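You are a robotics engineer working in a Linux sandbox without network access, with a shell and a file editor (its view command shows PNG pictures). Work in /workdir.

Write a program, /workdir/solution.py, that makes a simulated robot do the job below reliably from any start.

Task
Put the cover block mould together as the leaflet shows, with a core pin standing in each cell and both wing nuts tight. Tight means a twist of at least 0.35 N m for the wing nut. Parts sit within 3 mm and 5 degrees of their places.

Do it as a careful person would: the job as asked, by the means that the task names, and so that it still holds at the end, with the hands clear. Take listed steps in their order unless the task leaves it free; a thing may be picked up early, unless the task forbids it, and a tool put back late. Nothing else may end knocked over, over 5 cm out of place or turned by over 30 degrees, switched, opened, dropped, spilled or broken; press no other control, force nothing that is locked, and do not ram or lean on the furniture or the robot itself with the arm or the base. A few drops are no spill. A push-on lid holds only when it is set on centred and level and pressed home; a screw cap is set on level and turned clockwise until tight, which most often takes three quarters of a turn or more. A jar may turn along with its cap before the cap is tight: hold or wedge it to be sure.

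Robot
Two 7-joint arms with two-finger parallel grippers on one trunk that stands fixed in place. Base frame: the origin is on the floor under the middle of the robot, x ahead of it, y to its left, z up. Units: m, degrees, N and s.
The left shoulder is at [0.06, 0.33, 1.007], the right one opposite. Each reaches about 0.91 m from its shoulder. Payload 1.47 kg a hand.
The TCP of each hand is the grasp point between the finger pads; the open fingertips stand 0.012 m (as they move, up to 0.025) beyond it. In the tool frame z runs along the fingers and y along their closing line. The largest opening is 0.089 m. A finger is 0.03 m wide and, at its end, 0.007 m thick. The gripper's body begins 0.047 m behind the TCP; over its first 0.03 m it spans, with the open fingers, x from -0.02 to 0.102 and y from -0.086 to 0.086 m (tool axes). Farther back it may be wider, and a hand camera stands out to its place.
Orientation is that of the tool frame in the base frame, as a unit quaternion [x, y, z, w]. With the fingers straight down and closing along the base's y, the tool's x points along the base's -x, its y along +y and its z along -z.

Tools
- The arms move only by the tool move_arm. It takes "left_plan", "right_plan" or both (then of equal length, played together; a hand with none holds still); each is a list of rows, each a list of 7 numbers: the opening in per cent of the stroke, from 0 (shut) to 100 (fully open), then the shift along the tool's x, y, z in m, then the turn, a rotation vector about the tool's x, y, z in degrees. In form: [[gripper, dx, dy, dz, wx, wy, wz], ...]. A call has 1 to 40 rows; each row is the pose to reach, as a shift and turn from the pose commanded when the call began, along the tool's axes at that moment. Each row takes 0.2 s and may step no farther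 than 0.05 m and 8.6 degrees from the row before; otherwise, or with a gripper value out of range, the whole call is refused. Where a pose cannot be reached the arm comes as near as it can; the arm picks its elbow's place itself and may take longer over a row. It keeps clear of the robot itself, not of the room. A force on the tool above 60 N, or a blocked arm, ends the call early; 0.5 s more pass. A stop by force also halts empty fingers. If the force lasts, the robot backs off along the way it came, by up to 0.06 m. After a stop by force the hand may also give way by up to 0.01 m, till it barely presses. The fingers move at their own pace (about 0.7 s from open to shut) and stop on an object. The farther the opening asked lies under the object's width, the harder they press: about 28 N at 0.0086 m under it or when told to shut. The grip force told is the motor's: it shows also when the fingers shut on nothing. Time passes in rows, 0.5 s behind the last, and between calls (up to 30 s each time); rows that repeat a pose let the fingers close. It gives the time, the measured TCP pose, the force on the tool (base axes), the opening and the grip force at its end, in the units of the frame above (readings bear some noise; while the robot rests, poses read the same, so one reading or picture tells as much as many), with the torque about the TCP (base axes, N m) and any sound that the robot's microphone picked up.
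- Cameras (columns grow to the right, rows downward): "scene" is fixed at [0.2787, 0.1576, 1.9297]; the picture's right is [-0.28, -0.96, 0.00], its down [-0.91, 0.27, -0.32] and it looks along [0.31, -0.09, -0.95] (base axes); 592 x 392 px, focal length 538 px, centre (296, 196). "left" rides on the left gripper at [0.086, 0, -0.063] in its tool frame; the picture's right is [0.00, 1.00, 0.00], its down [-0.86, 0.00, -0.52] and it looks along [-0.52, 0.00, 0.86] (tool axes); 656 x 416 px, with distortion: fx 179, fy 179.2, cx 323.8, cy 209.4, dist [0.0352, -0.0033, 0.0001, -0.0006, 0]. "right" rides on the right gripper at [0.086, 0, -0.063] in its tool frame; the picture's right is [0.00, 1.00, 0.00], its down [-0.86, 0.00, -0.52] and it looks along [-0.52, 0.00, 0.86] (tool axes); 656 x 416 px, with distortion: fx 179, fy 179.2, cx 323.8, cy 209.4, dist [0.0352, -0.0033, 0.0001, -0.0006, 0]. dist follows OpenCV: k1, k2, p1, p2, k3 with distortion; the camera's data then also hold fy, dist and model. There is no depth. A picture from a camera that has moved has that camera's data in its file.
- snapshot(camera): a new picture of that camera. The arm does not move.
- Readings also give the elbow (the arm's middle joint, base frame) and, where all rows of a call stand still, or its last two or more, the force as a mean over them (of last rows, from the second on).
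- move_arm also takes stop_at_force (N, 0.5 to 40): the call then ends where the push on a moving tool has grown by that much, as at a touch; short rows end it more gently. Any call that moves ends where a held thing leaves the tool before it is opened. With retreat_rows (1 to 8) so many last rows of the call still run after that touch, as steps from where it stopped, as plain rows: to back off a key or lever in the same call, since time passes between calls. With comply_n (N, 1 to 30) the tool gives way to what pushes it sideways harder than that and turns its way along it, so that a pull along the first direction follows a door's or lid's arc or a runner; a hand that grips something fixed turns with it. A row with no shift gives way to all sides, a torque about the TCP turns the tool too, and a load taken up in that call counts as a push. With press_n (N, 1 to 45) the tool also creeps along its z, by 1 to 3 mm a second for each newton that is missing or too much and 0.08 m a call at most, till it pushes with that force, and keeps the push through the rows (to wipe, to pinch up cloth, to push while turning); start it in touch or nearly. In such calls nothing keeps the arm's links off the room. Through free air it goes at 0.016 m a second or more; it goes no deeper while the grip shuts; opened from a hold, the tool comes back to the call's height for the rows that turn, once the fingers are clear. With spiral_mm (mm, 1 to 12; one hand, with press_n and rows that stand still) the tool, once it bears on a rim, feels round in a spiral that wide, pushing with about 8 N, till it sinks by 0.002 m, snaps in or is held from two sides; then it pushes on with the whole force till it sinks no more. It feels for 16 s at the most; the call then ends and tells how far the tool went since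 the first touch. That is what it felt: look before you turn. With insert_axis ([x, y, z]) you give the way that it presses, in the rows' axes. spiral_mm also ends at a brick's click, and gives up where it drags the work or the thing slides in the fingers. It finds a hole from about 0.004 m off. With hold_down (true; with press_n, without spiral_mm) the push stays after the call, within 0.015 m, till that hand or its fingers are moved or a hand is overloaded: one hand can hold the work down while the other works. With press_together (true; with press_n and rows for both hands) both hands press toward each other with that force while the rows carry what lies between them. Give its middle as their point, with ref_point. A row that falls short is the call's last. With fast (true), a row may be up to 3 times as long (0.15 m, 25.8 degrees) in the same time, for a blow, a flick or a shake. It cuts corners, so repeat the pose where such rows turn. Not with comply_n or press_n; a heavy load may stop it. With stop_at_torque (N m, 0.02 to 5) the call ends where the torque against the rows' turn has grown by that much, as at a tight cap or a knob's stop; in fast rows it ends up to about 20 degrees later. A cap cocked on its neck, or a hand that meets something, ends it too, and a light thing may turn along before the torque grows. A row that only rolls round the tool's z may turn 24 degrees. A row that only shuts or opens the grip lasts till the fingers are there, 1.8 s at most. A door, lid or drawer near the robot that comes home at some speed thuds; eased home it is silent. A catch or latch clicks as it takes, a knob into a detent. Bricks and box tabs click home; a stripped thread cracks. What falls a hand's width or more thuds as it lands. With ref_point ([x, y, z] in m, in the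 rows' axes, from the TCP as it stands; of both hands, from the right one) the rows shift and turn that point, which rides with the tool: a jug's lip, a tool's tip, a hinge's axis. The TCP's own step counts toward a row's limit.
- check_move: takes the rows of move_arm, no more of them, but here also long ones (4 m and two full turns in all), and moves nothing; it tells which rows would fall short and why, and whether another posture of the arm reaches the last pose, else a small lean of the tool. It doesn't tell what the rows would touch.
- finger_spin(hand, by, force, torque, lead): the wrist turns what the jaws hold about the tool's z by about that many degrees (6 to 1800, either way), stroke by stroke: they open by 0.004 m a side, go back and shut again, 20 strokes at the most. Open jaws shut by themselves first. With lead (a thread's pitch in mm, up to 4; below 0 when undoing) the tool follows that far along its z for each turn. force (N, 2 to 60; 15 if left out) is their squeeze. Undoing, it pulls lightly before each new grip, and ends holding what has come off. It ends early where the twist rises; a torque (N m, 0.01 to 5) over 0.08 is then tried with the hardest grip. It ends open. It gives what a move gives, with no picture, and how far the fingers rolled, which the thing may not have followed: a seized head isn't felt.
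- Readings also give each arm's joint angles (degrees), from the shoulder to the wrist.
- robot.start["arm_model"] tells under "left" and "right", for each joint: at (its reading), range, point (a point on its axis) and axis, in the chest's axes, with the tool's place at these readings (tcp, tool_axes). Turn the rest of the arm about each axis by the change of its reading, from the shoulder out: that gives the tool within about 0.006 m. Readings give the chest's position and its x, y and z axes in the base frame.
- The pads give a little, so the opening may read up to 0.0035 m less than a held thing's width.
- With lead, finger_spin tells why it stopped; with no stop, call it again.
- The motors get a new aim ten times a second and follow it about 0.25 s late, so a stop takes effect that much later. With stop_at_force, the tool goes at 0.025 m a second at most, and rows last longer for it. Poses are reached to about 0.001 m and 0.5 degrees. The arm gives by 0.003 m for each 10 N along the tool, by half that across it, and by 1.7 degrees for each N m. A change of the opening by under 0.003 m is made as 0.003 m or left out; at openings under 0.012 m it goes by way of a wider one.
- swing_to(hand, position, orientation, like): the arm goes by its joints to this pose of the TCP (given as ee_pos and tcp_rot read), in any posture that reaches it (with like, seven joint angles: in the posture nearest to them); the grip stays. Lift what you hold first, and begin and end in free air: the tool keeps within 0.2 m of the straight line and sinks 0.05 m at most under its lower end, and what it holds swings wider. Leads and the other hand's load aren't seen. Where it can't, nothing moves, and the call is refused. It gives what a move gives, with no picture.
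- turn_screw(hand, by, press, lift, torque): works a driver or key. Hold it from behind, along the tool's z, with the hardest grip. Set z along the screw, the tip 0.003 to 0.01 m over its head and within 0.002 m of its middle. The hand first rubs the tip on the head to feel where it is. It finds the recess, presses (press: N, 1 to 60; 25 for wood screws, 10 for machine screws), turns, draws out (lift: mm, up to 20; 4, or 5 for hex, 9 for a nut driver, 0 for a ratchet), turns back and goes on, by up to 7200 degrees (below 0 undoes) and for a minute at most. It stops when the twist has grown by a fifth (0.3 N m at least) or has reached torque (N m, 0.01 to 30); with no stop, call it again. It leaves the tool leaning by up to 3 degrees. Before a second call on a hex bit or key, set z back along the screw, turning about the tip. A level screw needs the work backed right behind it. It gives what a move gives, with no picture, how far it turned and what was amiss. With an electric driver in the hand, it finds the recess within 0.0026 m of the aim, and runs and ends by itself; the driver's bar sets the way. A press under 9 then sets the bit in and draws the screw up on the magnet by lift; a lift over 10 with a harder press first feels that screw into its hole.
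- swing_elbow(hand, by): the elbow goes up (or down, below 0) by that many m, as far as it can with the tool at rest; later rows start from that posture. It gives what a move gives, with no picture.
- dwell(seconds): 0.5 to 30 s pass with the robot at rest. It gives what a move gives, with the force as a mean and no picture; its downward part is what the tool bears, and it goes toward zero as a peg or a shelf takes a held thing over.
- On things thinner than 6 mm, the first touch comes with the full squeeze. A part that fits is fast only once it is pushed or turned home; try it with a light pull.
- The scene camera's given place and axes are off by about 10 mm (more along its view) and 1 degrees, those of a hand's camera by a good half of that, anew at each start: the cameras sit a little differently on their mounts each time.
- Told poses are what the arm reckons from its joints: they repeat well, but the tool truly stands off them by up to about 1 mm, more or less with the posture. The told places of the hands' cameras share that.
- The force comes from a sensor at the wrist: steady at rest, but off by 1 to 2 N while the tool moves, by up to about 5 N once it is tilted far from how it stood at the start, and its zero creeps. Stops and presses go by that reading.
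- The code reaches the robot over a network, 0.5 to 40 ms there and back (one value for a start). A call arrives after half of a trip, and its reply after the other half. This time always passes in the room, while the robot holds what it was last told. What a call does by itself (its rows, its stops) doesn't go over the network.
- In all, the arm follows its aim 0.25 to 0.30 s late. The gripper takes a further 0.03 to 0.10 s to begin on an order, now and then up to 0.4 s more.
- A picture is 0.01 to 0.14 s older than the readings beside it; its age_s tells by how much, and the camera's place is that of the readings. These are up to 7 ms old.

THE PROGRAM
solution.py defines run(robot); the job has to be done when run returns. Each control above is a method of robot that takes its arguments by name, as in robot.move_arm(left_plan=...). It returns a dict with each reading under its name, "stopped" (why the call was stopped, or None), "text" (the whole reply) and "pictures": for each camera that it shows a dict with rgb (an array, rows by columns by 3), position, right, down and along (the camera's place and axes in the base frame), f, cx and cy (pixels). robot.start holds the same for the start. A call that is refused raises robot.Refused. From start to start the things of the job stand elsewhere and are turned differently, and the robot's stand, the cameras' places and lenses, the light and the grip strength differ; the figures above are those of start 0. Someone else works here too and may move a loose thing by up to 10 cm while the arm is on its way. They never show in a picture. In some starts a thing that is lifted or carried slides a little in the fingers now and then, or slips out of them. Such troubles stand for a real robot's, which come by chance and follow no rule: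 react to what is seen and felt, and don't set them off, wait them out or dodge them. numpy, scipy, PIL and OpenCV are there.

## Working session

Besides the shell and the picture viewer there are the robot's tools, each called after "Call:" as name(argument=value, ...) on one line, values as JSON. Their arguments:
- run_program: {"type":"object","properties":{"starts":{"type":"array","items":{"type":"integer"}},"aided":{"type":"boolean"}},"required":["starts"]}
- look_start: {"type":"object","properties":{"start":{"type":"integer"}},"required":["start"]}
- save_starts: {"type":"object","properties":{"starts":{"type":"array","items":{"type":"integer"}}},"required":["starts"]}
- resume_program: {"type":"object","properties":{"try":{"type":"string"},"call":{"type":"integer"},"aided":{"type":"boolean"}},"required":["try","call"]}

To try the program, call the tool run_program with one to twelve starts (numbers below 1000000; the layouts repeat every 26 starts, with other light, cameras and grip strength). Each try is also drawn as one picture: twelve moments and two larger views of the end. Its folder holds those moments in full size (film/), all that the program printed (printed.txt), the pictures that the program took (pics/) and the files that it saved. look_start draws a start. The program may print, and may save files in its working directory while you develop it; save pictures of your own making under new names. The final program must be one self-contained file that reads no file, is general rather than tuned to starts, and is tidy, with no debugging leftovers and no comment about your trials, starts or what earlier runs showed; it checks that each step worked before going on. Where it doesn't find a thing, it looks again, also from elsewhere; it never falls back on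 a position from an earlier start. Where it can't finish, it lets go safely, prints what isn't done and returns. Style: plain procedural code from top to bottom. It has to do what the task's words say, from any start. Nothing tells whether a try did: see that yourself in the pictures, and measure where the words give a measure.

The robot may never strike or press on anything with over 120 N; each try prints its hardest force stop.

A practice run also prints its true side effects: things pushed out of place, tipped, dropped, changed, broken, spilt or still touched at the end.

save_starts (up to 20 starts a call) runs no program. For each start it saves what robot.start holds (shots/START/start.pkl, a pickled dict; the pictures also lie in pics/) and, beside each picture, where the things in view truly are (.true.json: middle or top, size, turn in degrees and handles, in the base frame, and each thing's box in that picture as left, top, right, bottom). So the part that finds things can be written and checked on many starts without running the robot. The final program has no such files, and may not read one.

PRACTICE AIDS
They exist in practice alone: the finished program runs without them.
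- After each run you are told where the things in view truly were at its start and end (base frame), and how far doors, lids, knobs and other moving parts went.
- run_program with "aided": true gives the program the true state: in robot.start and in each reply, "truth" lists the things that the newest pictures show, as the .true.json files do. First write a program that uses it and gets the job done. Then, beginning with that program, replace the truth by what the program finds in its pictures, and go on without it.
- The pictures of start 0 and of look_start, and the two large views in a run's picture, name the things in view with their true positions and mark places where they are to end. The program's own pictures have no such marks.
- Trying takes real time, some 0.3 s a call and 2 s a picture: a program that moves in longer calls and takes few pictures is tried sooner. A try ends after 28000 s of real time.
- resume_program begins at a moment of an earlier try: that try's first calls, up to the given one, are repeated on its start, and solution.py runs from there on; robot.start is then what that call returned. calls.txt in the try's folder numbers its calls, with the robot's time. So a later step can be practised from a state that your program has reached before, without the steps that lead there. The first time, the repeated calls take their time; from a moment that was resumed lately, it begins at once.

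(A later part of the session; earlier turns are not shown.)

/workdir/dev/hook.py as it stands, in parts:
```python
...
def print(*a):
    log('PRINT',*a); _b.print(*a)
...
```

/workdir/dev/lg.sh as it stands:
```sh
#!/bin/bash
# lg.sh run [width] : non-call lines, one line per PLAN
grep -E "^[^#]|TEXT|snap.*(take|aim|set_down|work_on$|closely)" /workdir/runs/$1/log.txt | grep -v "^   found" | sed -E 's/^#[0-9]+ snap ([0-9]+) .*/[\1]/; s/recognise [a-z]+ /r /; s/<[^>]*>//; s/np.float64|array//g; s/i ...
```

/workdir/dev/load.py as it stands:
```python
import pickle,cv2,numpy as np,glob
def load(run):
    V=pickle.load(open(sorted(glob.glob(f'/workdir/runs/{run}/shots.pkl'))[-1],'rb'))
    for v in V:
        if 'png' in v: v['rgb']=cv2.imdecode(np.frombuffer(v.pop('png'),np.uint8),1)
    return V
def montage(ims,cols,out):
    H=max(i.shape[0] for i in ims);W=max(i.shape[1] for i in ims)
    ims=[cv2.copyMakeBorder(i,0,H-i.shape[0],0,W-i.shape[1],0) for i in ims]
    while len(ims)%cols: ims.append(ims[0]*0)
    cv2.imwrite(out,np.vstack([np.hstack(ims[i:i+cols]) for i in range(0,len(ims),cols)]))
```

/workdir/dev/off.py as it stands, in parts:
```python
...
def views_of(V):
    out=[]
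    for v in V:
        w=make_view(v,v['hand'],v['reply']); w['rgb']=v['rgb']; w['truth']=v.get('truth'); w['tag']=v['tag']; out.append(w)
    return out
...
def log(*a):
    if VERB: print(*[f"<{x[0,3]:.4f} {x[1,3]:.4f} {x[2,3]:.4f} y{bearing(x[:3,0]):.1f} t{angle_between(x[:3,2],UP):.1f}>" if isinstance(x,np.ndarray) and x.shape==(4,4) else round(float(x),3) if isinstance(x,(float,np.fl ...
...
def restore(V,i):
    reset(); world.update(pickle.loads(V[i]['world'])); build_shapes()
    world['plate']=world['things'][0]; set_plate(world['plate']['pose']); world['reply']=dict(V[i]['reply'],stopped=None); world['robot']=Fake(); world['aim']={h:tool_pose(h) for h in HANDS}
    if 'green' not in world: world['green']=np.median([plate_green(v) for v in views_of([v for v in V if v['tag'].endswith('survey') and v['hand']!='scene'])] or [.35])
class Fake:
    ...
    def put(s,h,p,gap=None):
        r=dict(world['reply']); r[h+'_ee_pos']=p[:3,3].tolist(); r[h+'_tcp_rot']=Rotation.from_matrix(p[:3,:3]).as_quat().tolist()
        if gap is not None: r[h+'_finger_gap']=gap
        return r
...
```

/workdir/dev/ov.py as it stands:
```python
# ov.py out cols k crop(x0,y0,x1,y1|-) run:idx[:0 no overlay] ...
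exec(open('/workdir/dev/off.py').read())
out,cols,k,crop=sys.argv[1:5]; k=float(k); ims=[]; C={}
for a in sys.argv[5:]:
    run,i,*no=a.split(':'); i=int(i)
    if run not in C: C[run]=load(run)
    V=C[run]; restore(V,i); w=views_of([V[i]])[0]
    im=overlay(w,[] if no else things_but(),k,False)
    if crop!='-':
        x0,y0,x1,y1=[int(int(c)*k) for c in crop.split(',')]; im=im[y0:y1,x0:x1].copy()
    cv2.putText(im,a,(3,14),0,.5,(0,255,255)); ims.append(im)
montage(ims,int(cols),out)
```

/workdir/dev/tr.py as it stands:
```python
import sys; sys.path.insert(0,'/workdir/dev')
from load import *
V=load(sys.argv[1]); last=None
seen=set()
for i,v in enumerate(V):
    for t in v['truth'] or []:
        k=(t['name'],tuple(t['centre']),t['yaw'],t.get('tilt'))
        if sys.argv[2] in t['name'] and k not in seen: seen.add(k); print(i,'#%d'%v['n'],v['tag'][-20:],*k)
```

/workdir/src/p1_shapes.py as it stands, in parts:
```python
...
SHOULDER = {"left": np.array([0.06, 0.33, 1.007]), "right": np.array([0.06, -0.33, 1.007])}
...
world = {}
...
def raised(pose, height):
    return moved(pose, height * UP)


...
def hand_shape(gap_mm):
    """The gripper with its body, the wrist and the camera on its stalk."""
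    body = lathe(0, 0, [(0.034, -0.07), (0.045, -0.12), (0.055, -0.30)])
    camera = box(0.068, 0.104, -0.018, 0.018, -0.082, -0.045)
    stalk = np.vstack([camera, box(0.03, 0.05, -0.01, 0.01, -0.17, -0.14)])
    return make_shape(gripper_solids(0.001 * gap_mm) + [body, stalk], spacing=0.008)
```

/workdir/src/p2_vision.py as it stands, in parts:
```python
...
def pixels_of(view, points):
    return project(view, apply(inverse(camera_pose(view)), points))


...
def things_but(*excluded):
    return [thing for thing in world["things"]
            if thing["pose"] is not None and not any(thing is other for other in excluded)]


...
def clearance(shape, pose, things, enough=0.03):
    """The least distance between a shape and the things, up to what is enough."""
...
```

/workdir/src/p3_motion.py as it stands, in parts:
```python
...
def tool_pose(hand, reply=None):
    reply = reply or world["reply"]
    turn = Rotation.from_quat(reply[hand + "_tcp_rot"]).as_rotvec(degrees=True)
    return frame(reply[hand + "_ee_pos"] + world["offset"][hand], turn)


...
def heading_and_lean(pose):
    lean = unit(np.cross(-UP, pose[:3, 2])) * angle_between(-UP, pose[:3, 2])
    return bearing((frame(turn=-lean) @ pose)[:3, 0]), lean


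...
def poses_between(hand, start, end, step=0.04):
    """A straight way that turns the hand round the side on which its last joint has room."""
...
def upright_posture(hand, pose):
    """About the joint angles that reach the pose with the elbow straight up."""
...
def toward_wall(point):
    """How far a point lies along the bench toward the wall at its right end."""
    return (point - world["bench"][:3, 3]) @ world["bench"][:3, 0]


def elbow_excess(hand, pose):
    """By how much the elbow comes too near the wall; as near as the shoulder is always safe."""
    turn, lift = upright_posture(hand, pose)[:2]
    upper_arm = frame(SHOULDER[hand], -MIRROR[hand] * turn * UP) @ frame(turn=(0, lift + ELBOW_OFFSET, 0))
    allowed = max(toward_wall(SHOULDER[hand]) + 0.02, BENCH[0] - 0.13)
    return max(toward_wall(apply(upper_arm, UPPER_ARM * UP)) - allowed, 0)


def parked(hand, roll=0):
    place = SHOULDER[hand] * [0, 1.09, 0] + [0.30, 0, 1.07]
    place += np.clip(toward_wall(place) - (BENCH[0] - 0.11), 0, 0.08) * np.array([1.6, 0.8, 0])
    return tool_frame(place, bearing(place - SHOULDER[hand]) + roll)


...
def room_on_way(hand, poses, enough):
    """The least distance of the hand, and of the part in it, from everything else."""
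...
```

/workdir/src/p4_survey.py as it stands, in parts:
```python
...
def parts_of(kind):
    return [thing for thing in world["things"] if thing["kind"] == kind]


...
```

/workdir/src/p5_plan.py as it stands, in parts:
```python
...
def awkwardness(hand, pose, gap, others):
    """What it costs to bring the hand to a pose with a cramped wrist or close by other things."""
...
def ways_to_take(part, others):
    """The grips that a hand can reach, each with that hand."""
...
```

```bash
cd /workdir && dev/lg.sh 025_start20 400 | grep -A0 "PLAN pin"; python3 dev/tr.py 025_start20 pin | tail -4; echo; dev/lg.sh 025_start15 700 | sed -n 4,8p; echo; dev/lg.sh 025_start17 400 | grep -A8 -m1 "PLAN nut"; python3 dev/tr.py 025_start17 nut; echo; dev/lg.sh 025_start6 300 | head -4; python3 dev/tr.py 025_start6 side;  dev/lg.sh 025_start19 300 | grep -E "side|pin"; python3 dev/tr.py 025_start19 pin
```

```text
PLAN pin (-56.0, 0, -12.0, 0) right 92 .03 [-1. -7. 0] False [52] r 0 .70 .84 [53] r 0 .98 .5 ih [-.3 -. .4] [. .2 0] plate .83 [-.4 -.2 0] [. . .01] short -.6 r 0 .92 .75 
PLAN pin (0, 0, -12.0, 0) right 53 .03 [-. . 0] False [55] r 0 .76 .76 [56] r 0 1.0 .5 ih [-.5 -.2 1.4] [. .5 0] plate .93 [-.2 .2 0] [. . .02] short -1.1 r 0 .86 1.0 
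PLAN pin (56.0, 0, -12.0, 0) right 52 .03 [-. . 0] False [58] r 0 .92 .75 [59] r 0 .92 .5 ih [1.4 .1 .8] [-. 1.4 0] plate .98 [. -. 0] [. . .07] short -.5 r 0 .84 1.0 [61] [62] [63] r 0 .96 .85 sits [.1 -.3 .8] [-. .1 -0] r 0 .92 .83 sits [.2 . .6] [.2 . -0] r 0 .91 .80 sits [-2. .1 .5] [-.1 -3.4 -0] 
56 #476 work_on/insert/aim core pin (0.69, -0.031, 0.802) -7.0 0
57 #482 insert/let_pin_stand core pin (0.691, -0.031, 0.775) -7.0 3
59 #497 work_on/insert/aim core pin (0.682, -0.09, 0.803) -8.0 1
60 #503 insert/let_pin_stand core pin (0.681, -0.091, 0.775) -8.0 0

PLAN divider (-28.0, 0, 0, 0) left 26 .02 [-. . 0] False [30] r 0 .95 .82 [31] r 0 .12 1.0 plate .89 [-.6 -.3 0] [. . -.03] short -.2 
PLAN divider (28.0, 0, 0, 0) right 38 .02 [-. -7. 0] False [32] r 0 .79 .89 [33] r 0 .53 1.0 ih [5.1 -.1 1.4] [-. 3.4 -0] plate .88 [-.3 -.3 0] [. . -0] short 44.5 short again 38.3 #151 the right tool went since the first touch: [.0029, .0032, short after spiral 34.0 [34] r 0 .11 .94 plate .88 [-.3 -.6 0] [. . -.03] short 37.7 short again 36.9 #159 the right tool went since the first touch: [.0035, .0027, short after spiral 35.1 [35] r 0 .13 .93 plate .88 [-.1 -.5 0] [. . .01] short 37.6 short again 36.7 #167 the right tool went since the first touch: [.0029, .0024, short after spiral 34.8 [36] r 0 .11 .99 plate .90 [-. -.5 0] [. . .01] short 37.4 short again 36.8 #175 the right tool went si
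 PRINT Setback: a divider did not go in [37] r 0 .18 .71 
 PRINT Setback: the right hand has no clear way 
 PRINT Setback: the right hand has no clear way 

PLAN nut (-103.0, 0, 49.6, 0) left 37 .07 [-1. -7. 0] ('STOPOVER', True, ([.6 , .182, .735])) [44] r 0 .91 1.0 
 PRINT Setback: a nut slipped out of the fingers [45] [46] [47] 
PLAN nut (-103.0, 0, 49.6, 0) left 87 .07 [1. -17. 0] ('STOPOVER', True, ([.594, .193, .748])) [48] r 0 .68 1.0 
 PRINT Setback: a nut shifted in the fingers 
 PRINT Setback: a nut slipped out of the fingers [49] [50] [51] 
 PRINT Setback: a nut lies where it cannot be gripped [52] [53] [54] 
 PRINT Setback: a nut lies where it cannot be gripped [55] [56] [57] 
 PRINT Setback: a nut lies where it cannot be gripped [58] [59] [60] 
 PRINT Setback: a nut lies where it cannot be gripped [61] [62] [63] 
0 #4 survey wing nut (0.758, 0.104, 0.748) -100.0 0
0 #4 survey wing nut (0.805, -0.297, 0.748) 54.0 0
45 #231 ok_near/look_closely wing nut (0.791, 0.112, 0.746) -66.0 90
49 #250 ok_near/look_closely wing nut (0.731, 0.105, 0.744) -97.0 123

calibrated .85 1.01 
PLAN side (0, 36, 0, 180) left 89 .04 [1. -1. 0] False [23] r 0 .93 1.0 #74 heard: thud F[-.2, -1.0, -1.7] M[.12, -.09, .01] gap.0 
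 PRINT Setback: a side slipped out of the fingers [24] [25] [26] 
 PRINT Setback: a side lies where it cannot be gripped [27] [28] [29] [40] [41] [42] [43] [44] [45] 
0 #4 survey mould side (0.802, 0.273, 0.761) -86.0 0
0 #4 survey mould side (0.529, 0.437, 0.761) -153.0 0
24 #77 ok_near/look_closely mould side (0.873, 0.276, 0.752) -92.0 90
PLAN side (0, 36, 0, 180) left 57 .04 [2. 7. -0] False [23] r 0 .98 .98 [24] r 0 .90 .92 ih [.1 .5 .5] [.2 .1 .1] plate .85 [.1 -.1 0] [. . .02] short -.4 
PLAN side (0, -36, 0, 0) left 27 .04 [-. -. 0] False [25] r 0 .91 .97 
 PRINT Setback: a side slipped out of the fingers [26] [27] [28] r 0 .92 .74 sits [.2 -. -.4] [-.1 .2 .2] [29] [30] [31] r 0 .91 .72 sits [.2 -.2 -1.1] [-.6 .2 .2] r 0 .88 .84 sits [-. -.3 -.8] [-. -.1 .1] 
PLAN pin (-56.0, 0, -12.0, 0) right 23 .03 [-. -. 0] ('STOPOVER', True, ([.52 , -.038, .749])) [54] r 0 .82 .76 #437 heard: thud, thud F[-.3, 1.0, -.2] M[-.12, -.04, .0] g 
 PRINT Setback: a pin slipped out of the fingers [55] [56] [57] 
PLAN pin (-56.0, 0, -12.0, 0) right 119 .03 [-15. -2. 0] ('STOPOVER', True, ([.52 , -.038, .749])) [58] r 0 .85 .5 [59] r 0 .82 .0 ih [-.1 .4 .8] [-. .4 .1] 
PLAN pin (-56.0, 0, -12.0, 0) left 56 .03 [-. . 0] False [60] r 0 .75 .50 [61] r 0 .97 .25 ih [.4 . .6] [. 1. 0] plate .95 [-.4 -.3 0] [. . -.01] short -.4 r 0 .78 .56 
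PLAN pin (0, 0, -12.0, 0) right 91 .03 [-. -7. 0] False [63] r 0 .83 .82 [64] r 0 .89 .48 ih [1.9 .1 .9] [-.1 2. -0] plate .91 [-.4 -.2 0] [. . .08] short -1.1 r 0 .86 .76 
PLAN pin (56.0, 0, -12.0, 0) right 57 .03 [-. . 0] False [66] r 0 .8 .75 [67] r 0 .89 .49 ih [.5 .2 .3] [-. 1. 0] plate .97 [-.1 .2 0] [. . .1] short -.6 r 0 .87 .98 [69] [70] [71] r 0 .95 .81 sits [.1 -.3 -.1] [.4 -.1 0] r 0 .85 .79 sits [.2 -.3 -.3] [-.1 -.1 0] r 0 .97 .83 sits [. -. -.3] [.4 . 0]
0 #5 survey core pin (0.714, -0.183, 0.792) -92.0 0
0 #5 survey core pin (0.712, -0.232, 0.792) -92.0 0
0 #5 survey core pin (0.71, -0.281, 0.792) -92.0 0
55 #441 ok_near/look_closely core pin (0.522, -0.032, 0.756) -126.0 85
59 #459 work_on/set_down core pin (0.52, -0.037, 0.836) -167.0 1
60 #471 work_on/take core pin (0.521, -0.037, 0.786) -167.0 0
61 #479 work_on/insert/aim core pin (0.686, 0.089, 0.816) 131.0 0
62 #485 insert/let_pin_stand core pin (0.685, 0.089, 0.79) 130.0 0
64 #503 work_on/insert/aim core pin (0.684, 0.035, 0.817) -1.0 1
65 #509 insert/let_pin_stand core pin (0.683, 0.034, 0.79) -1.0 0
67 #523 work_on/insert/aim core pin (0.682, -0.02, 0.817) -3.0 0
68 #529 insert/let_pin_stand core pin (0.681, -0.019, 0.79) -3.0 1
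69 #538 inspect/look_closely core pin (0.681, -0.02, 0.79) -3.0 0
```

```bash
cd /workdir && cat dev/zoom.py; python3 dev/zoom.py tmp/a.png 3 divider 70 4 025_start15:31:0 025_start15:33:0 025_start15:34:0 025_start15:31 025_start15:33 025_start15:34; python3 dev/tr.py 025_start15 divider; grep -E "^#(17[5-9]|18[0-9]) " runs/025_start15/log.txt | cut -c1-220
```

```text
# zoom.py out cols kind half k run:idx ...  (crop round nearest thing of kind; overlay that thing only)
exec(open('/workdir/dev/off.py').read())
out,cols,kind,half,k=sys.argv[1:6]; k=float(k); half=int(half); ims=[]; C={}
for a in sys.argv[6:]:
    run,i,*no=a.split(':'); i=int(i)
    if run not in C: C[run]=load(run)
    V=C[run]; restore(V,i); w=views_of([V[i]])[0]
    t=min([t for t in things_but() if t['kind']==kind],key=lambda t:np.linalg.norm((t['pose']-tool_pose(w['hand']))[:3,3]))
    im=overlay(w,[] if no else [t],k,False); c=(w['size']-1-pixels_of(w,middle_of(t)))*k
    im=cv2.getRectSubPix(im,(int(2*half*k),int(1.6*half*k)),tuple(map(float,c)))
    im=np.uint8(255*(im/255.)**.7)
    cv2.putText(im,a,(3,14),0,.5,(0,255,255)); ims.append(im)
montage(ims,int(cols),out)
0 #5 survey divider plate (0.586, -0.119, 0.777) -91.0 0
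0 #5 survey divider plate (0.586, -0.173, 0.777) -91.0 0
31 #126 work_on/insert/aim divider plate (0.65, 0.128, 0.846) -91.0 0
32 #138 work_on/take divider plate (0.65, 0.128, 0.787) -91.0 0
33 #147 work_on/insert/aim divider plate (0.65, 0.069, 0.839) -91.0 0
34 #155 work_on/insert/aim divider plate (0.64, 0.069, 0.843) -91.0 21
35 #163 work_on/insert/aim divider plate (0.639, 0.069, 0.844) -91.0 22
36 #171 work_on/insert/aim divider plate (0.639, 0.069, 0.843) -90.0 23
37 #182 er/put_away/set_down divider plate (0.462, 0.037, 0.819) -60.0 23
#175 t330 work_on/insert r [0.6505, 0.0659, 0.8605] n3 g0 err[ 1.3 -2.5 -0.5] 3.4d sr0.620,-32 TEXT the right tool went since the first touch: [0.0005, -0.0027, 0.0] {'press_n': 10, 'spiral_mm': 4, 'insert_axis': [-0.071
#176 t331 work_on/insert/lower r [0.6505, 0.0662, 0.8604] n12 g0 err[-0.   0.3 39.2] 0.3d sr0.621,-32 {'stop_at_force': 8} F[0.7, 0.2, 0.8] M[-0.01, 0.05, 0.0] gap6.3/28.9 j[33, 53, 3, 57, -4, 65, 33] STOP row 4 (right h
#177 t333 work_on/insert/rise r [0.6503, 0.0659, 0.8817] n4 g0 err[-0.2 -0.3 -0.3] 0.0d sr0.624,-32  F[0.1, 0.2, -1.3] M[-0.03, 0.01, 0.0] gap6.3/27.6 j[33, 52, 3, 55, -4, 68, 33]
#178 t334 recover/put_away/set_down/travel r [0.6509, 0.0662, 0.9124] SW err[ 0.3 -0.4  0.3] 0.1d sr0.630,-32 dj3  F[0.3, 0.2, -0.9] M[-0.04, 0.04, 0.0] gap6.3/28.3 j[33, 52, 3, 50, -4, 73, 33]
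#179 t335 recover/put_away/set_down/travel r [0.5514, 0.0527, 0.912] SW err[-0.5  0.1 -0.1] 0.2d sr0.548,-21 dj1  F[0.1, 0.1, -1.4] M[-0.01, 0.01, 0.01] gap6.3/27.8 j[37, 29, 1, 88, -2, 59, 22]
#180 t336 recover/put_away/set_down/travel r [0.4666, 0.0407, 0.912] SW err[-0.7  0.1 -0.1] 0.2d sr0.479,-13 dj0  F[0.1, 0.0, -1.3] M[0.0, 0.01, 0.01] gap6.3/28.0 j[43, 15, 0, 108, -1, 53, 13]
#181 t337 recover/put_away/set_down/travel r [0.4676, 0.0405, 0.857] SW err[ 0.3 -0.1 -0.2] 0.2d sr0.466,-13 dj0  F[0.3, -0.4, -1.5] M[0.07, 0.04, 0.02] gap6.3/27.9 j[43, 20, 0, 112, -1, 45, 13]
#182 snap 37 right recover/put_away/set_down
#183 t339 recover/put_away/set_down r [0.4672, 0.0397, 0.8423] n3 g0 err[ 0.  -0.5  0.2] 0.2d sr0.462,-13  F[0.0, 0.0, -1.3] M[-0.01, -0.01, 0.01] gap6.3/28.3 j[42, 21, 0, 112, -1, 43, 13]
#184 t341 recover/put_away/set_down/lower r [0.4675, 0.0408, 0.8173] n12 g0 err[ 0.3  0.6 14.2] 0.2d sr0.460,-13 {'stop_at_force': 5} F[0.0, 0.0, -0.2] M[0.07, 0.0, 0.02] gap6.3/28.0 j[42, 24, 0, 113, -1, 39, 14] STOP ro
#185 t342 recover/put_away/set_down/release/set_opening r [0.4675, 0.0408, 0.8172] n1 g18 err[ 0.   0.  -0.1] 0.0d sr0.460,-13  F[0.0, -0.3, 0.3] M[0.04, 0.01, 0.02] gap18.2/0.1 j[42, 24, 0, 113, -1, 39, 14]
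#186 t344 recover/put_away/set_down/withdraw r [0.4637, 0.0382, 0.8771] n7 g18 err[-0.1 -0.2 -0. ] 0.0d sr0.466,-13  F[0.0, -0.1, 0.0] M[0.02, 0.0, 0.01] gap18.2/0.1 j[42, 17, 0, 112, -1, 47, 14]
```

View /workdir/tmp/a.png

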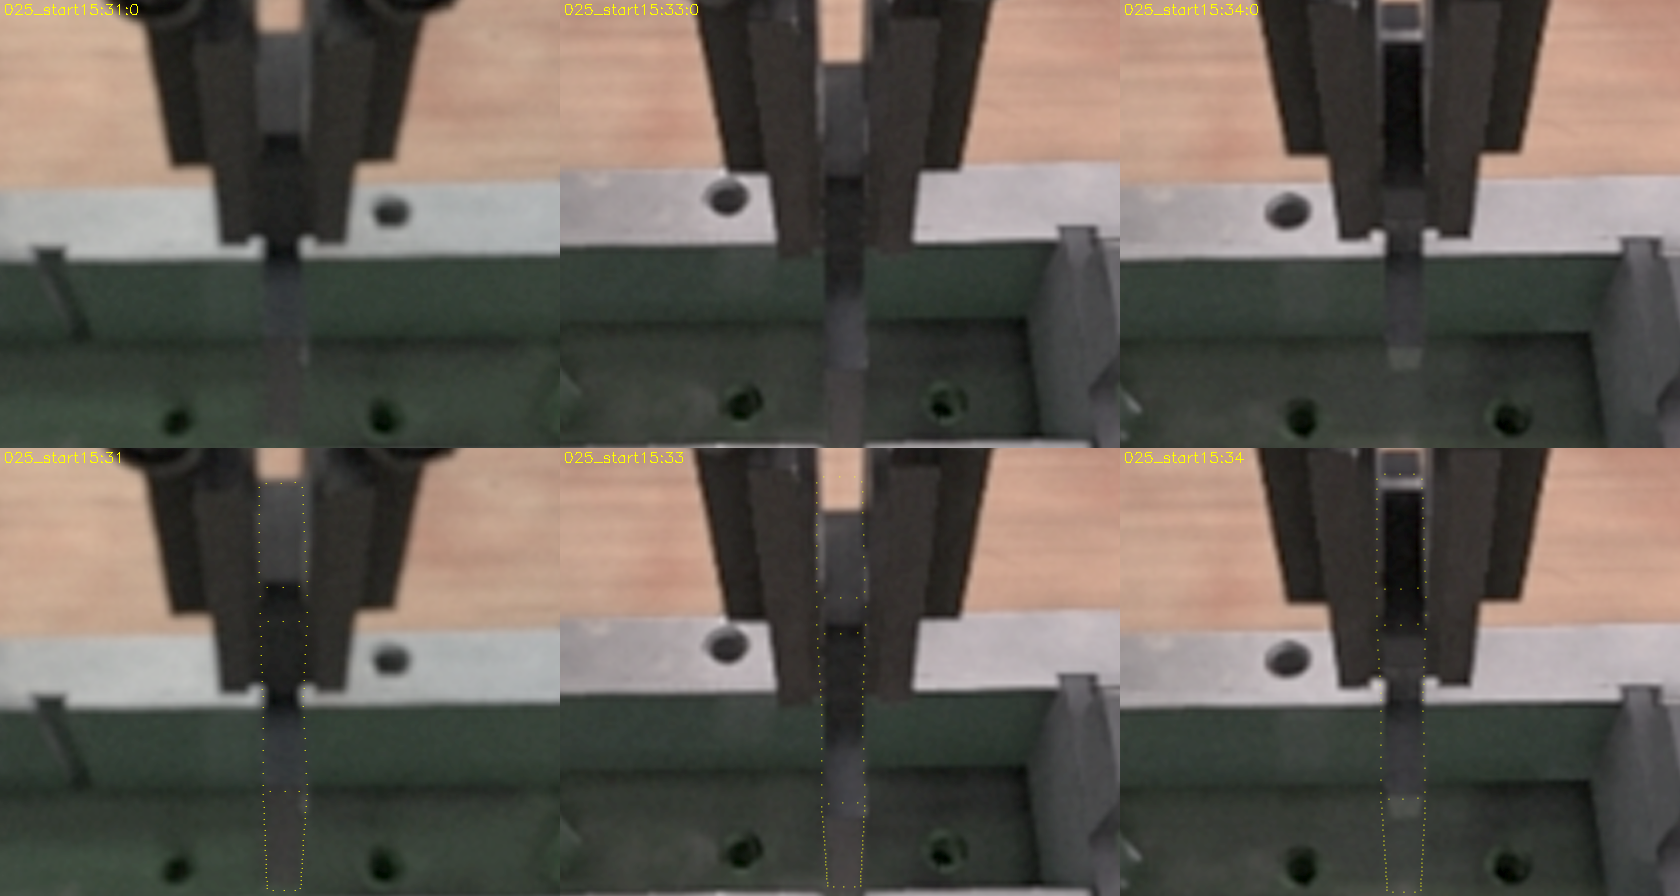

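```bash
cd /workdir && cat > tmp/t35.py <<'EOF'
exec(open('/workdir/dev/off.py').read())
V=load('025_start15'); restore(V,37); d=world['held']; world['held']=None
for t in parts_of('divider'):
    if t['place'] is None: t['pose']=None
p=raised(tool_pose('right'),0.02); world['reply']=world['robot'].put('right',p,0.018); world['aim']['right']=p
log(tool_pose('left'),parked('right'),toward_wall(SHOULDER['right']),toward_wall(parked('right')[:3,3]))
for roll in (-13,0,90,-90):
    e=parked('right',roll); print(roll,room_on_way('right',[e],.03),elbow_excess('right',e))
e=parked('right',-13)
for q in poses_between('right',raised(p,.19),e,.04): log(q,room_on_way('right',[q],.03),elbow_excess('right',q),np.round(upright_posture('right',q)))
EOF
python3 tmp/t35.py; cat > tmp/t36.py <<'EOF'
exec(open('/workdir/dev/off.py').read())
V=load('025_start16'); i=[i for i,v in enumerate(V) if 'inspect' in v['tag']][-1]; restore(V,i)
for t in things_but(): log(t['kind'],t['pose'])
part=max(parts_of('block'),key=lambda t:t['pose'][0,3]); others=things_but(part)
W=ways_to_take(part,others); print(len(W))
R=[(w['cost'],awkwardness(w['hand'],w['grasp'],w['gap'],others+[part]),w) for w in W]
print(sum(r[1]<np.inf for r in R))
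for c,a,w in sorted(R,key=lambda r:r[0]+min(r[1],1000))[:8]: log(w['hand'],c,a,w['width'],w['gap'],heading_and_lean(w['grasp']),[(t['kind'],round(clearance(hand_shape(round(1000*w['gap'])),w['grasp'],[t]),4)) for t in others+[part] if clearance(hand_shape(round(1000*w['gap'])),w['grasp'],[t])<.009])
EOF
python3 tmp/t36.py; python3 dev/ov.py tmp/a.png 2 1.3 - 025_start16:37 025_start16:38 025_start6:24:0 025_start6:25:0
```

```text
<0.3009 0.3591 1.0699 y24.8 t179.8> <0.3000 -0.3597 1.0700 y-7.1 t180.0> 0.438 0.464
-13 0.03 0
0 0.03 0
90 0.03 0
-90 0.03 0
<0.4522 0.0037 1.0672 y25.2 t176.2> 0.03 0 [41.  4.  0. 97. -1. 76. 15.]
<0.4370 -0.0326 1.0675 y20.7 t176.6> 0.03 0 [ 38.  -3.   0. 104.  -0.  75.  18.]
<0.4218 -0.0689 1.0677 y16.2 t176.9> 0.03 0 [ 36.  -9.   0. 111.  -0.  75.  20.]
<0.4066 -0.1053 1.0680 y11.6 t177.3> 0.03 0 [ 33. -15.   0. 117.  -0.  76.  21.]
<0.3913 -0.1416 1.0683 y7.1 t177.7> 0.03 0 [ 30. -21.   0. 122.   0.  77.  22.]
<0.3761 -0.1780 1.0686 y2.6 t178.1> 0.03 0.005 [ 26. -27.   0. 126.   0.  79.  23.]
<0.3609 -0.2143 1.0689 y-1.9 t178.5> 0.03 0.008 [ 21. -32.   0. 130.   0.  81.  23.]
<0.3457 -0.2507 1.0692 y-6.5 t178.9> 0.03 0.005 [ 15. -37.   0. 133.   0.  83.  22.]
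<0.3304 -0.2870 1.0694 y-11.0 t179.2> 0.03 0 [  9. -41.   0. 135.   0.  85.  20.]
<0.3152 -0.3234 1.0697 y-15.5 t179.6> 0.03 0 [  1. -44.   0. 137.   0.  87.  17.]
<0.3000 -0.3597 1.0700 y-20.1 t180.0> 0.03 0 [ -7. -47.   0. 138.  -0.  89.  13.]
plate <0.6383 -0.3664 0.7563 y-103.3 t0.0>
leaflet <0.8400 -0.4092 0.7398 y-104.3 t0.0>
side <0.6743 -0.3749 0.7563 y76.7 t0.0>
side <0.6023 -0.3579 0.7563 y-103.3 t0.0>
divider <0.6317 -0.3944 0.7563 y76.7 t0.0>
divider <0.6449 -0.3384 0.7563 y76.7 t0.0>
block <0.3761 -0.5799 0.7396 y-74.7 t0.0>
block <0.8770 -0.0983 0.7397 y-41.3 t0.0>
nut <0.6990 0.0696 0.7399 y-139.1 t0.0>
nut <0.6078 -0.7430 0.7399 y140.6 t0.0>
pin <0.6045 -0.6830 0.7460 y92.5 t0.0>
pin <0.6280 -0.5832 0.7460 y106.2 t0.0>
pin <0.6163 -0.6332 0.7460 y105.9 t0.0>
pin rack <0.6163 -0.6331 0.7398 y76.7 t0.0>
divider rack <0.5239 -0.5909 0.7395 y76.6 t0.0>
cube <0.8515 -0.7653 0.7398 y84.7 t0.0>
cube <0.8117 -0.8367 0.7398 y70.7 t0.0>
cube <0.9052 -0.8397 0.7398 y107.7 t0.0>
100
0
right 66.953 inf 0.045 0.065 (np.float64(48.727226328974695), array([ 39.4578, -34.6313,   0.    ])) [('leaflet', np.float64(-0.0125)), ('block', np.float64(0.0022))]
right 66.953 inf 0.045 0.055 (np.float64(48.727226328974695), array([ 39.4578, -34.6313,   0.    ])) [('leaflet', np.float64(-0.0111)), ('block', np.float64(-0.0006))]
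right 74.57 inf 0.045 0.065 (np.float64(48.72722632897469), array([ 45.0947, -39.5787,   0.    ])) [('leaflet', np.float64(-0.0179)), ('block', np.float64(0.0018))]
right 74.57 inf 0.045 0.055 (np.float64(48.72722632897469), array([ 45.0947, -39.5787,   0.    ])) [('leaflet', np.float64(-0.0166)), ('block', np.float64(-0.0015))]
right 84.216 inf 0.045 0.065 (np.float64(48.727226328974695), array([ 33.821, -29.684,   0.   ])) [('leaflet', np.float64(-0.0223)), ('block', np.float64(0.0084))]
right 84.216 inf 0.045 0.055 (np.float64(48.727226328974695), array([ 33.821, -29.684,   0.   ])) [('leaflet', np.float64(-0.0209)), ('block', np.float64(0.0036))]
right 85.703 inf 0.045 0.065 (np.float64(48.727226328974695), array([ 28.1842, -24.7367,   0.    ])) [('leaflet', np.float64(-0.0145)), ('block', np.float64(0.0084))]
right 85.703 inf 0.045 0.055 (np.float64(48.727226328974695), array([ 28.1842, -24.7367,   0.    ])) [('leaflet', np.float64(-0.0131)), ('block', np.float64(0.0037))]
```

View /workdir/tmp/a.png

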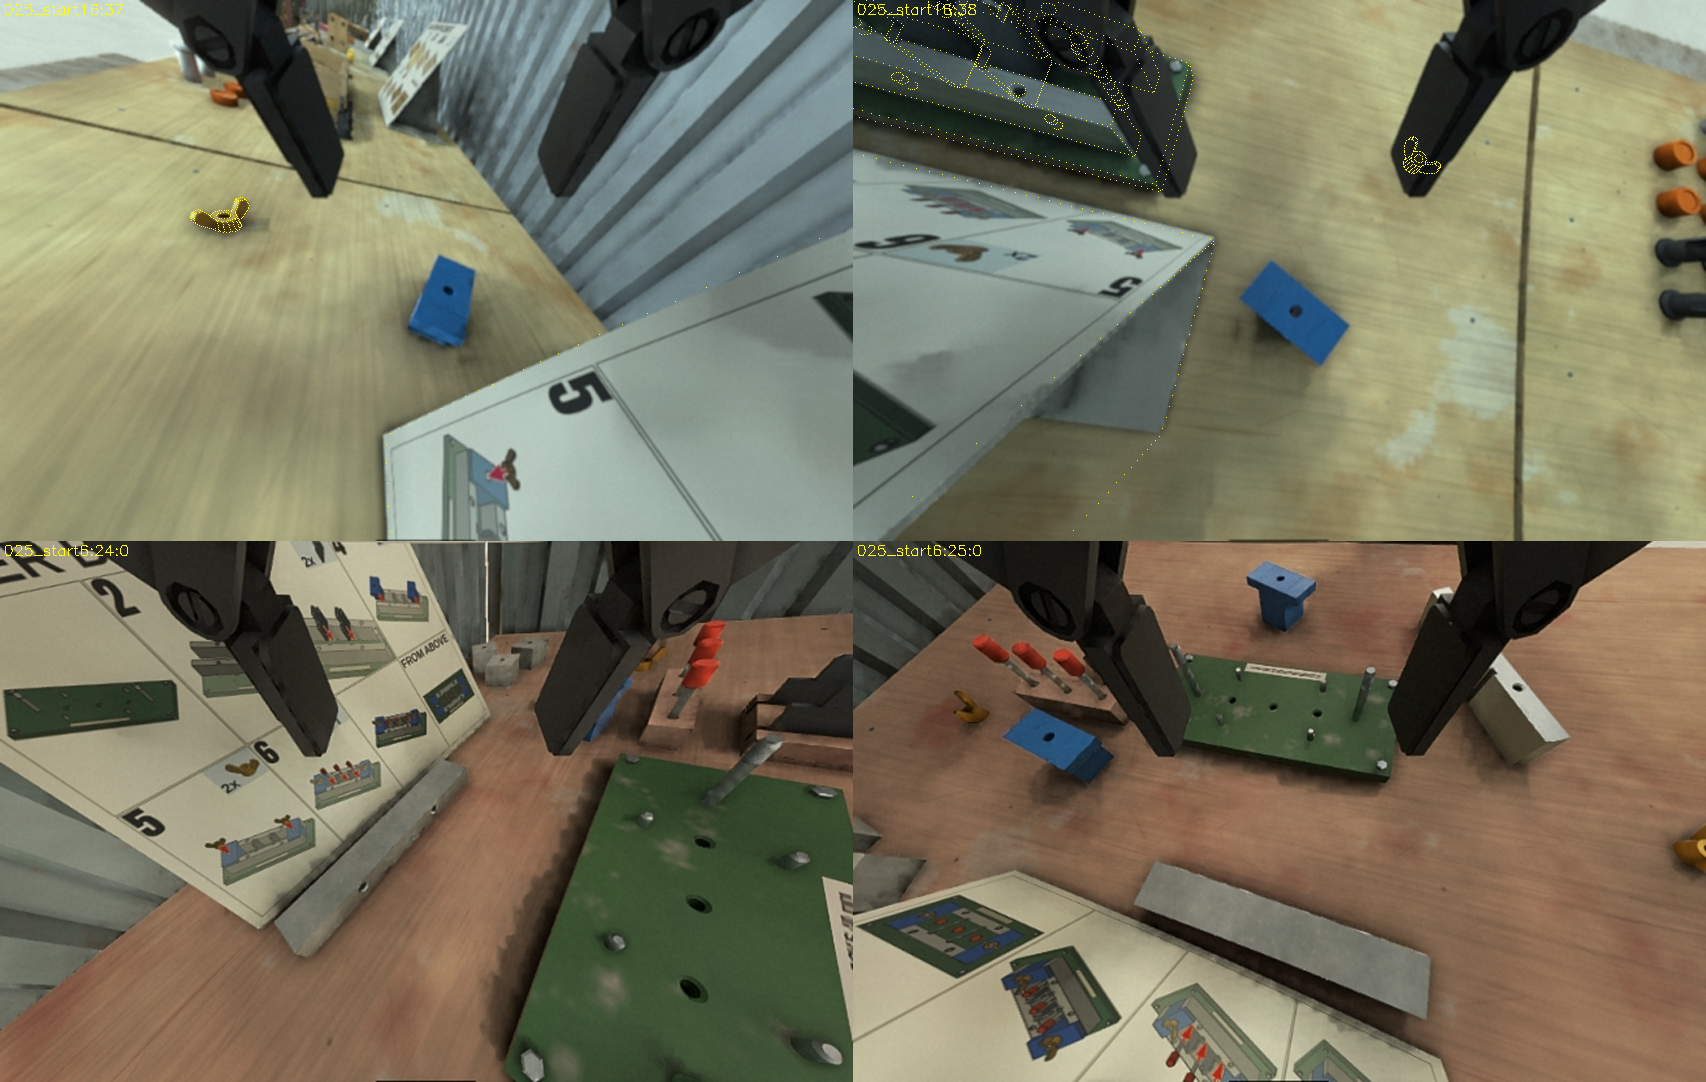

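```bash
cd /workdir && python3 dev/tr.py 025_start6 leaflet; grep "found side" runs/025_start6/log.txt | head; grep -E "^#(22[3-9]|24[0-8]) " runs/025_start17/log.txt | sed -E 's/ j\[.*//; s/err\[[^]]*\]//' | cut -c1-200; grep "found nut" runs/025_start17/log.txt | head -5; python3 - <<'EOF'
exec(open('/workdir/dev/off.py').read())
V=load('025_start17'); ims=[]
for i in (45,46,47,48,49,50,51,52):
    restore(V,i); w=views_of([V[i]])[0]; c=[0.791,0.112,0.746] if i<49 else [0.731,0.105,0.744]
    im=cv2.getRectSubPix(w['rgb'][:,:,::-1],(100,80),tuple(map(float,pixels_of(w,np.array(c)))))[::-1,::-1]
    ims.append(cv2.resize(im,None,fx=4,fy=4,interpolation=cv2.INTER_CUBIC))
montage(ims,4,'tmp/a.png')
EOF
```

```text
1 #8 survey leaflet (0.949, 0.208, 0.873) -89.0 0
24 #77 ok_near/look_closely leaflet (1.004, 0.204, 0.873) -94.0 0
   found side <0.5299 0.4378 0.7396 y-152.6 t0.0>
   found side <0.8039 0.2736 0.7401 y-86.1 t0.0>
   found side <0.9513 0.4858 0.8665 y59.2 t90.0>
   found side <0.9643 -0.0147 0.8666 y-19.8 t90.0>
   found side <1.0418 -0.0005 0.8666 y-66.8 t90.0>
   found side <1.0559 0.0004 0.8666 y-63.1 t90.0>
   found side <1.0463 -0.0034 0.8666 y-76.3 t90.0>
   found side <1.0427 -0.0001 0.8666 y-66.3 t90.0>
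   found side <1.0424 -0.0002 0.8666 y-66.0 t90.0>
   found side <1.0564 0.0013 0.8666 y-59.1 t90.0>
#223 t344 work_on/take l [0.7504, 0.1059, 0.8143] n3 g71  0.3d sr0.620,9  F[0.2, 0.3, 0.0] M[-0.06, 0.06, 0.0] gap70.7/0.2
#224 t348 work_on/take/lower l [0.7578, 0.1052, 0.7653] n15 g71  0.3d sr0.626,9 {'stop_at_force': 8} F[0.0, 0.3, 0.2] M[-0.04, 0.03, 0.0] gap70.7/0.0
#225 t350 work_on/take/set_opening l [0.7577, 0.105, 0.7653] n1 g0  0.3d sr0.626,9  F[-0.1, 0.1, 0.5] M[-0.02, 0.0, 0.0] gap51.2/27.5
#226 t352 work_on/take/rise l [0.7571, 0.1049, 0.8245] n7 g0  0.3d sr0.627,9  F[0.1, 0.3, -0.1] M[-0.04, 0.03, -0.01] gap0.0/21.6
#227 t356 recover/lift_clear l [0.757, 0.1052, 0.8846] n18 g0  0.0d sr0.635,9 {'stop_at_force': 20} F[-0.2, 0.4, 0.1] M[-0.06, 0.0, -0.01] gap0.0/22.4
#228 t358 work_on/find_again/look_near/look_closely/set_opening l [0.7571, 0.1051, 0.8837] n1 g89  0.1d sr0.634,9  F[-0.2, 0.3, 0.2] M[-0.05, -0.01, -0.01] gap88.7/0.1
#229 t360 work_on/find_again/look_near/look_closely/travel l [0.7451, 0.1064, 0.8982] SW  0.3d sr0.620,70 dj1  F[0.0, 0.2, 0.4] M[-0.03, 0.01, -0.02] gap88.7/0.1
#240 t377 work_on/take/approach/travel l [0.7798, 0.1035, 0.8197] SW  0.3d sr0.631,56 dj2  F[-0.1, 0.1, 0.3] M[-0.02, 0.02, -0.01] gap71.6/0.0
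#241 snap 48 left work_on/take
#242 t378 work_on/take l [0.7793, 0.1063, 0.8101] n4 g71  0.3d sr0.620,47  F[-0.2, 0.1, 0.2] M[-0.03, 0.0, -0.01] gap71.6/0.0
#243 t382 work_on/take/lower l [0.7945, 0.1134, 0.7636] n15 g71  0.4d sr0.633,48 {'stop_at_force': 8} F[-0.2, 0.3, 0.0] M[-0.06, 0.0, -0.02] gap71.6/0.1
#244 t384 work_on/take/set_opening l [0.7947, 0.1135, 0.7637] n1 g0  0.2d sr0.632,47  F[0.2, 0.8, 2.3] M[-0.03, 0.01, -0.02] gap51.2/28.0
#245 t385 work_on/take/rise l [0.794, 0.1132, 0.8235] n7 g0  0.2d sr0.631,46  F[0.0, 0.2, 0.1] M[-0.04, 0.02, -0.02] gap16.8/3.2
#246 t389 recover/lift_clear l [0.7944, 0.1136, 0.8838] n17 g0  0.1d sr0.638,45 {'stop_at_force': 20} F[0.0, 0.1, 0.2] M[-0.03, 0.04, -0.01] gap0.0/20.4
#247 t390 work_on/find_again/look_near/look_closely/set_opening l [0.7944, 0.1136, 0.8835] n1 g89  0.1d sr0.638,45  F[0.0, 0.3, 0.1] M[-0.04, 0.03, -0.02] gap88.7/0.0
#248 t392 work_on/find_again/look_near/look_closely/travel l [0.7652, 0.1152, 0.8987] SW  0.3d sr0.609,91 dj1  F[-0.2, 0.5, 0.2] M[-0.08, 0.0, -0.03] gap88.7/0.0
   found nut <0.8062 -0.2974 0.7354 y-125.6 t0.0>
   found nut <0.7590 0.1048 0.7349 y-99.5 t0.0>
   found nut <0.7829 0.1056 0.7482 y122.1 t108.0>
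   found nut <0.7425 0.1038 0.7480 y-95.6 t108.0>
   found nut <0.7419 0.1042 0.7480 y-95.2 t108.0>
```

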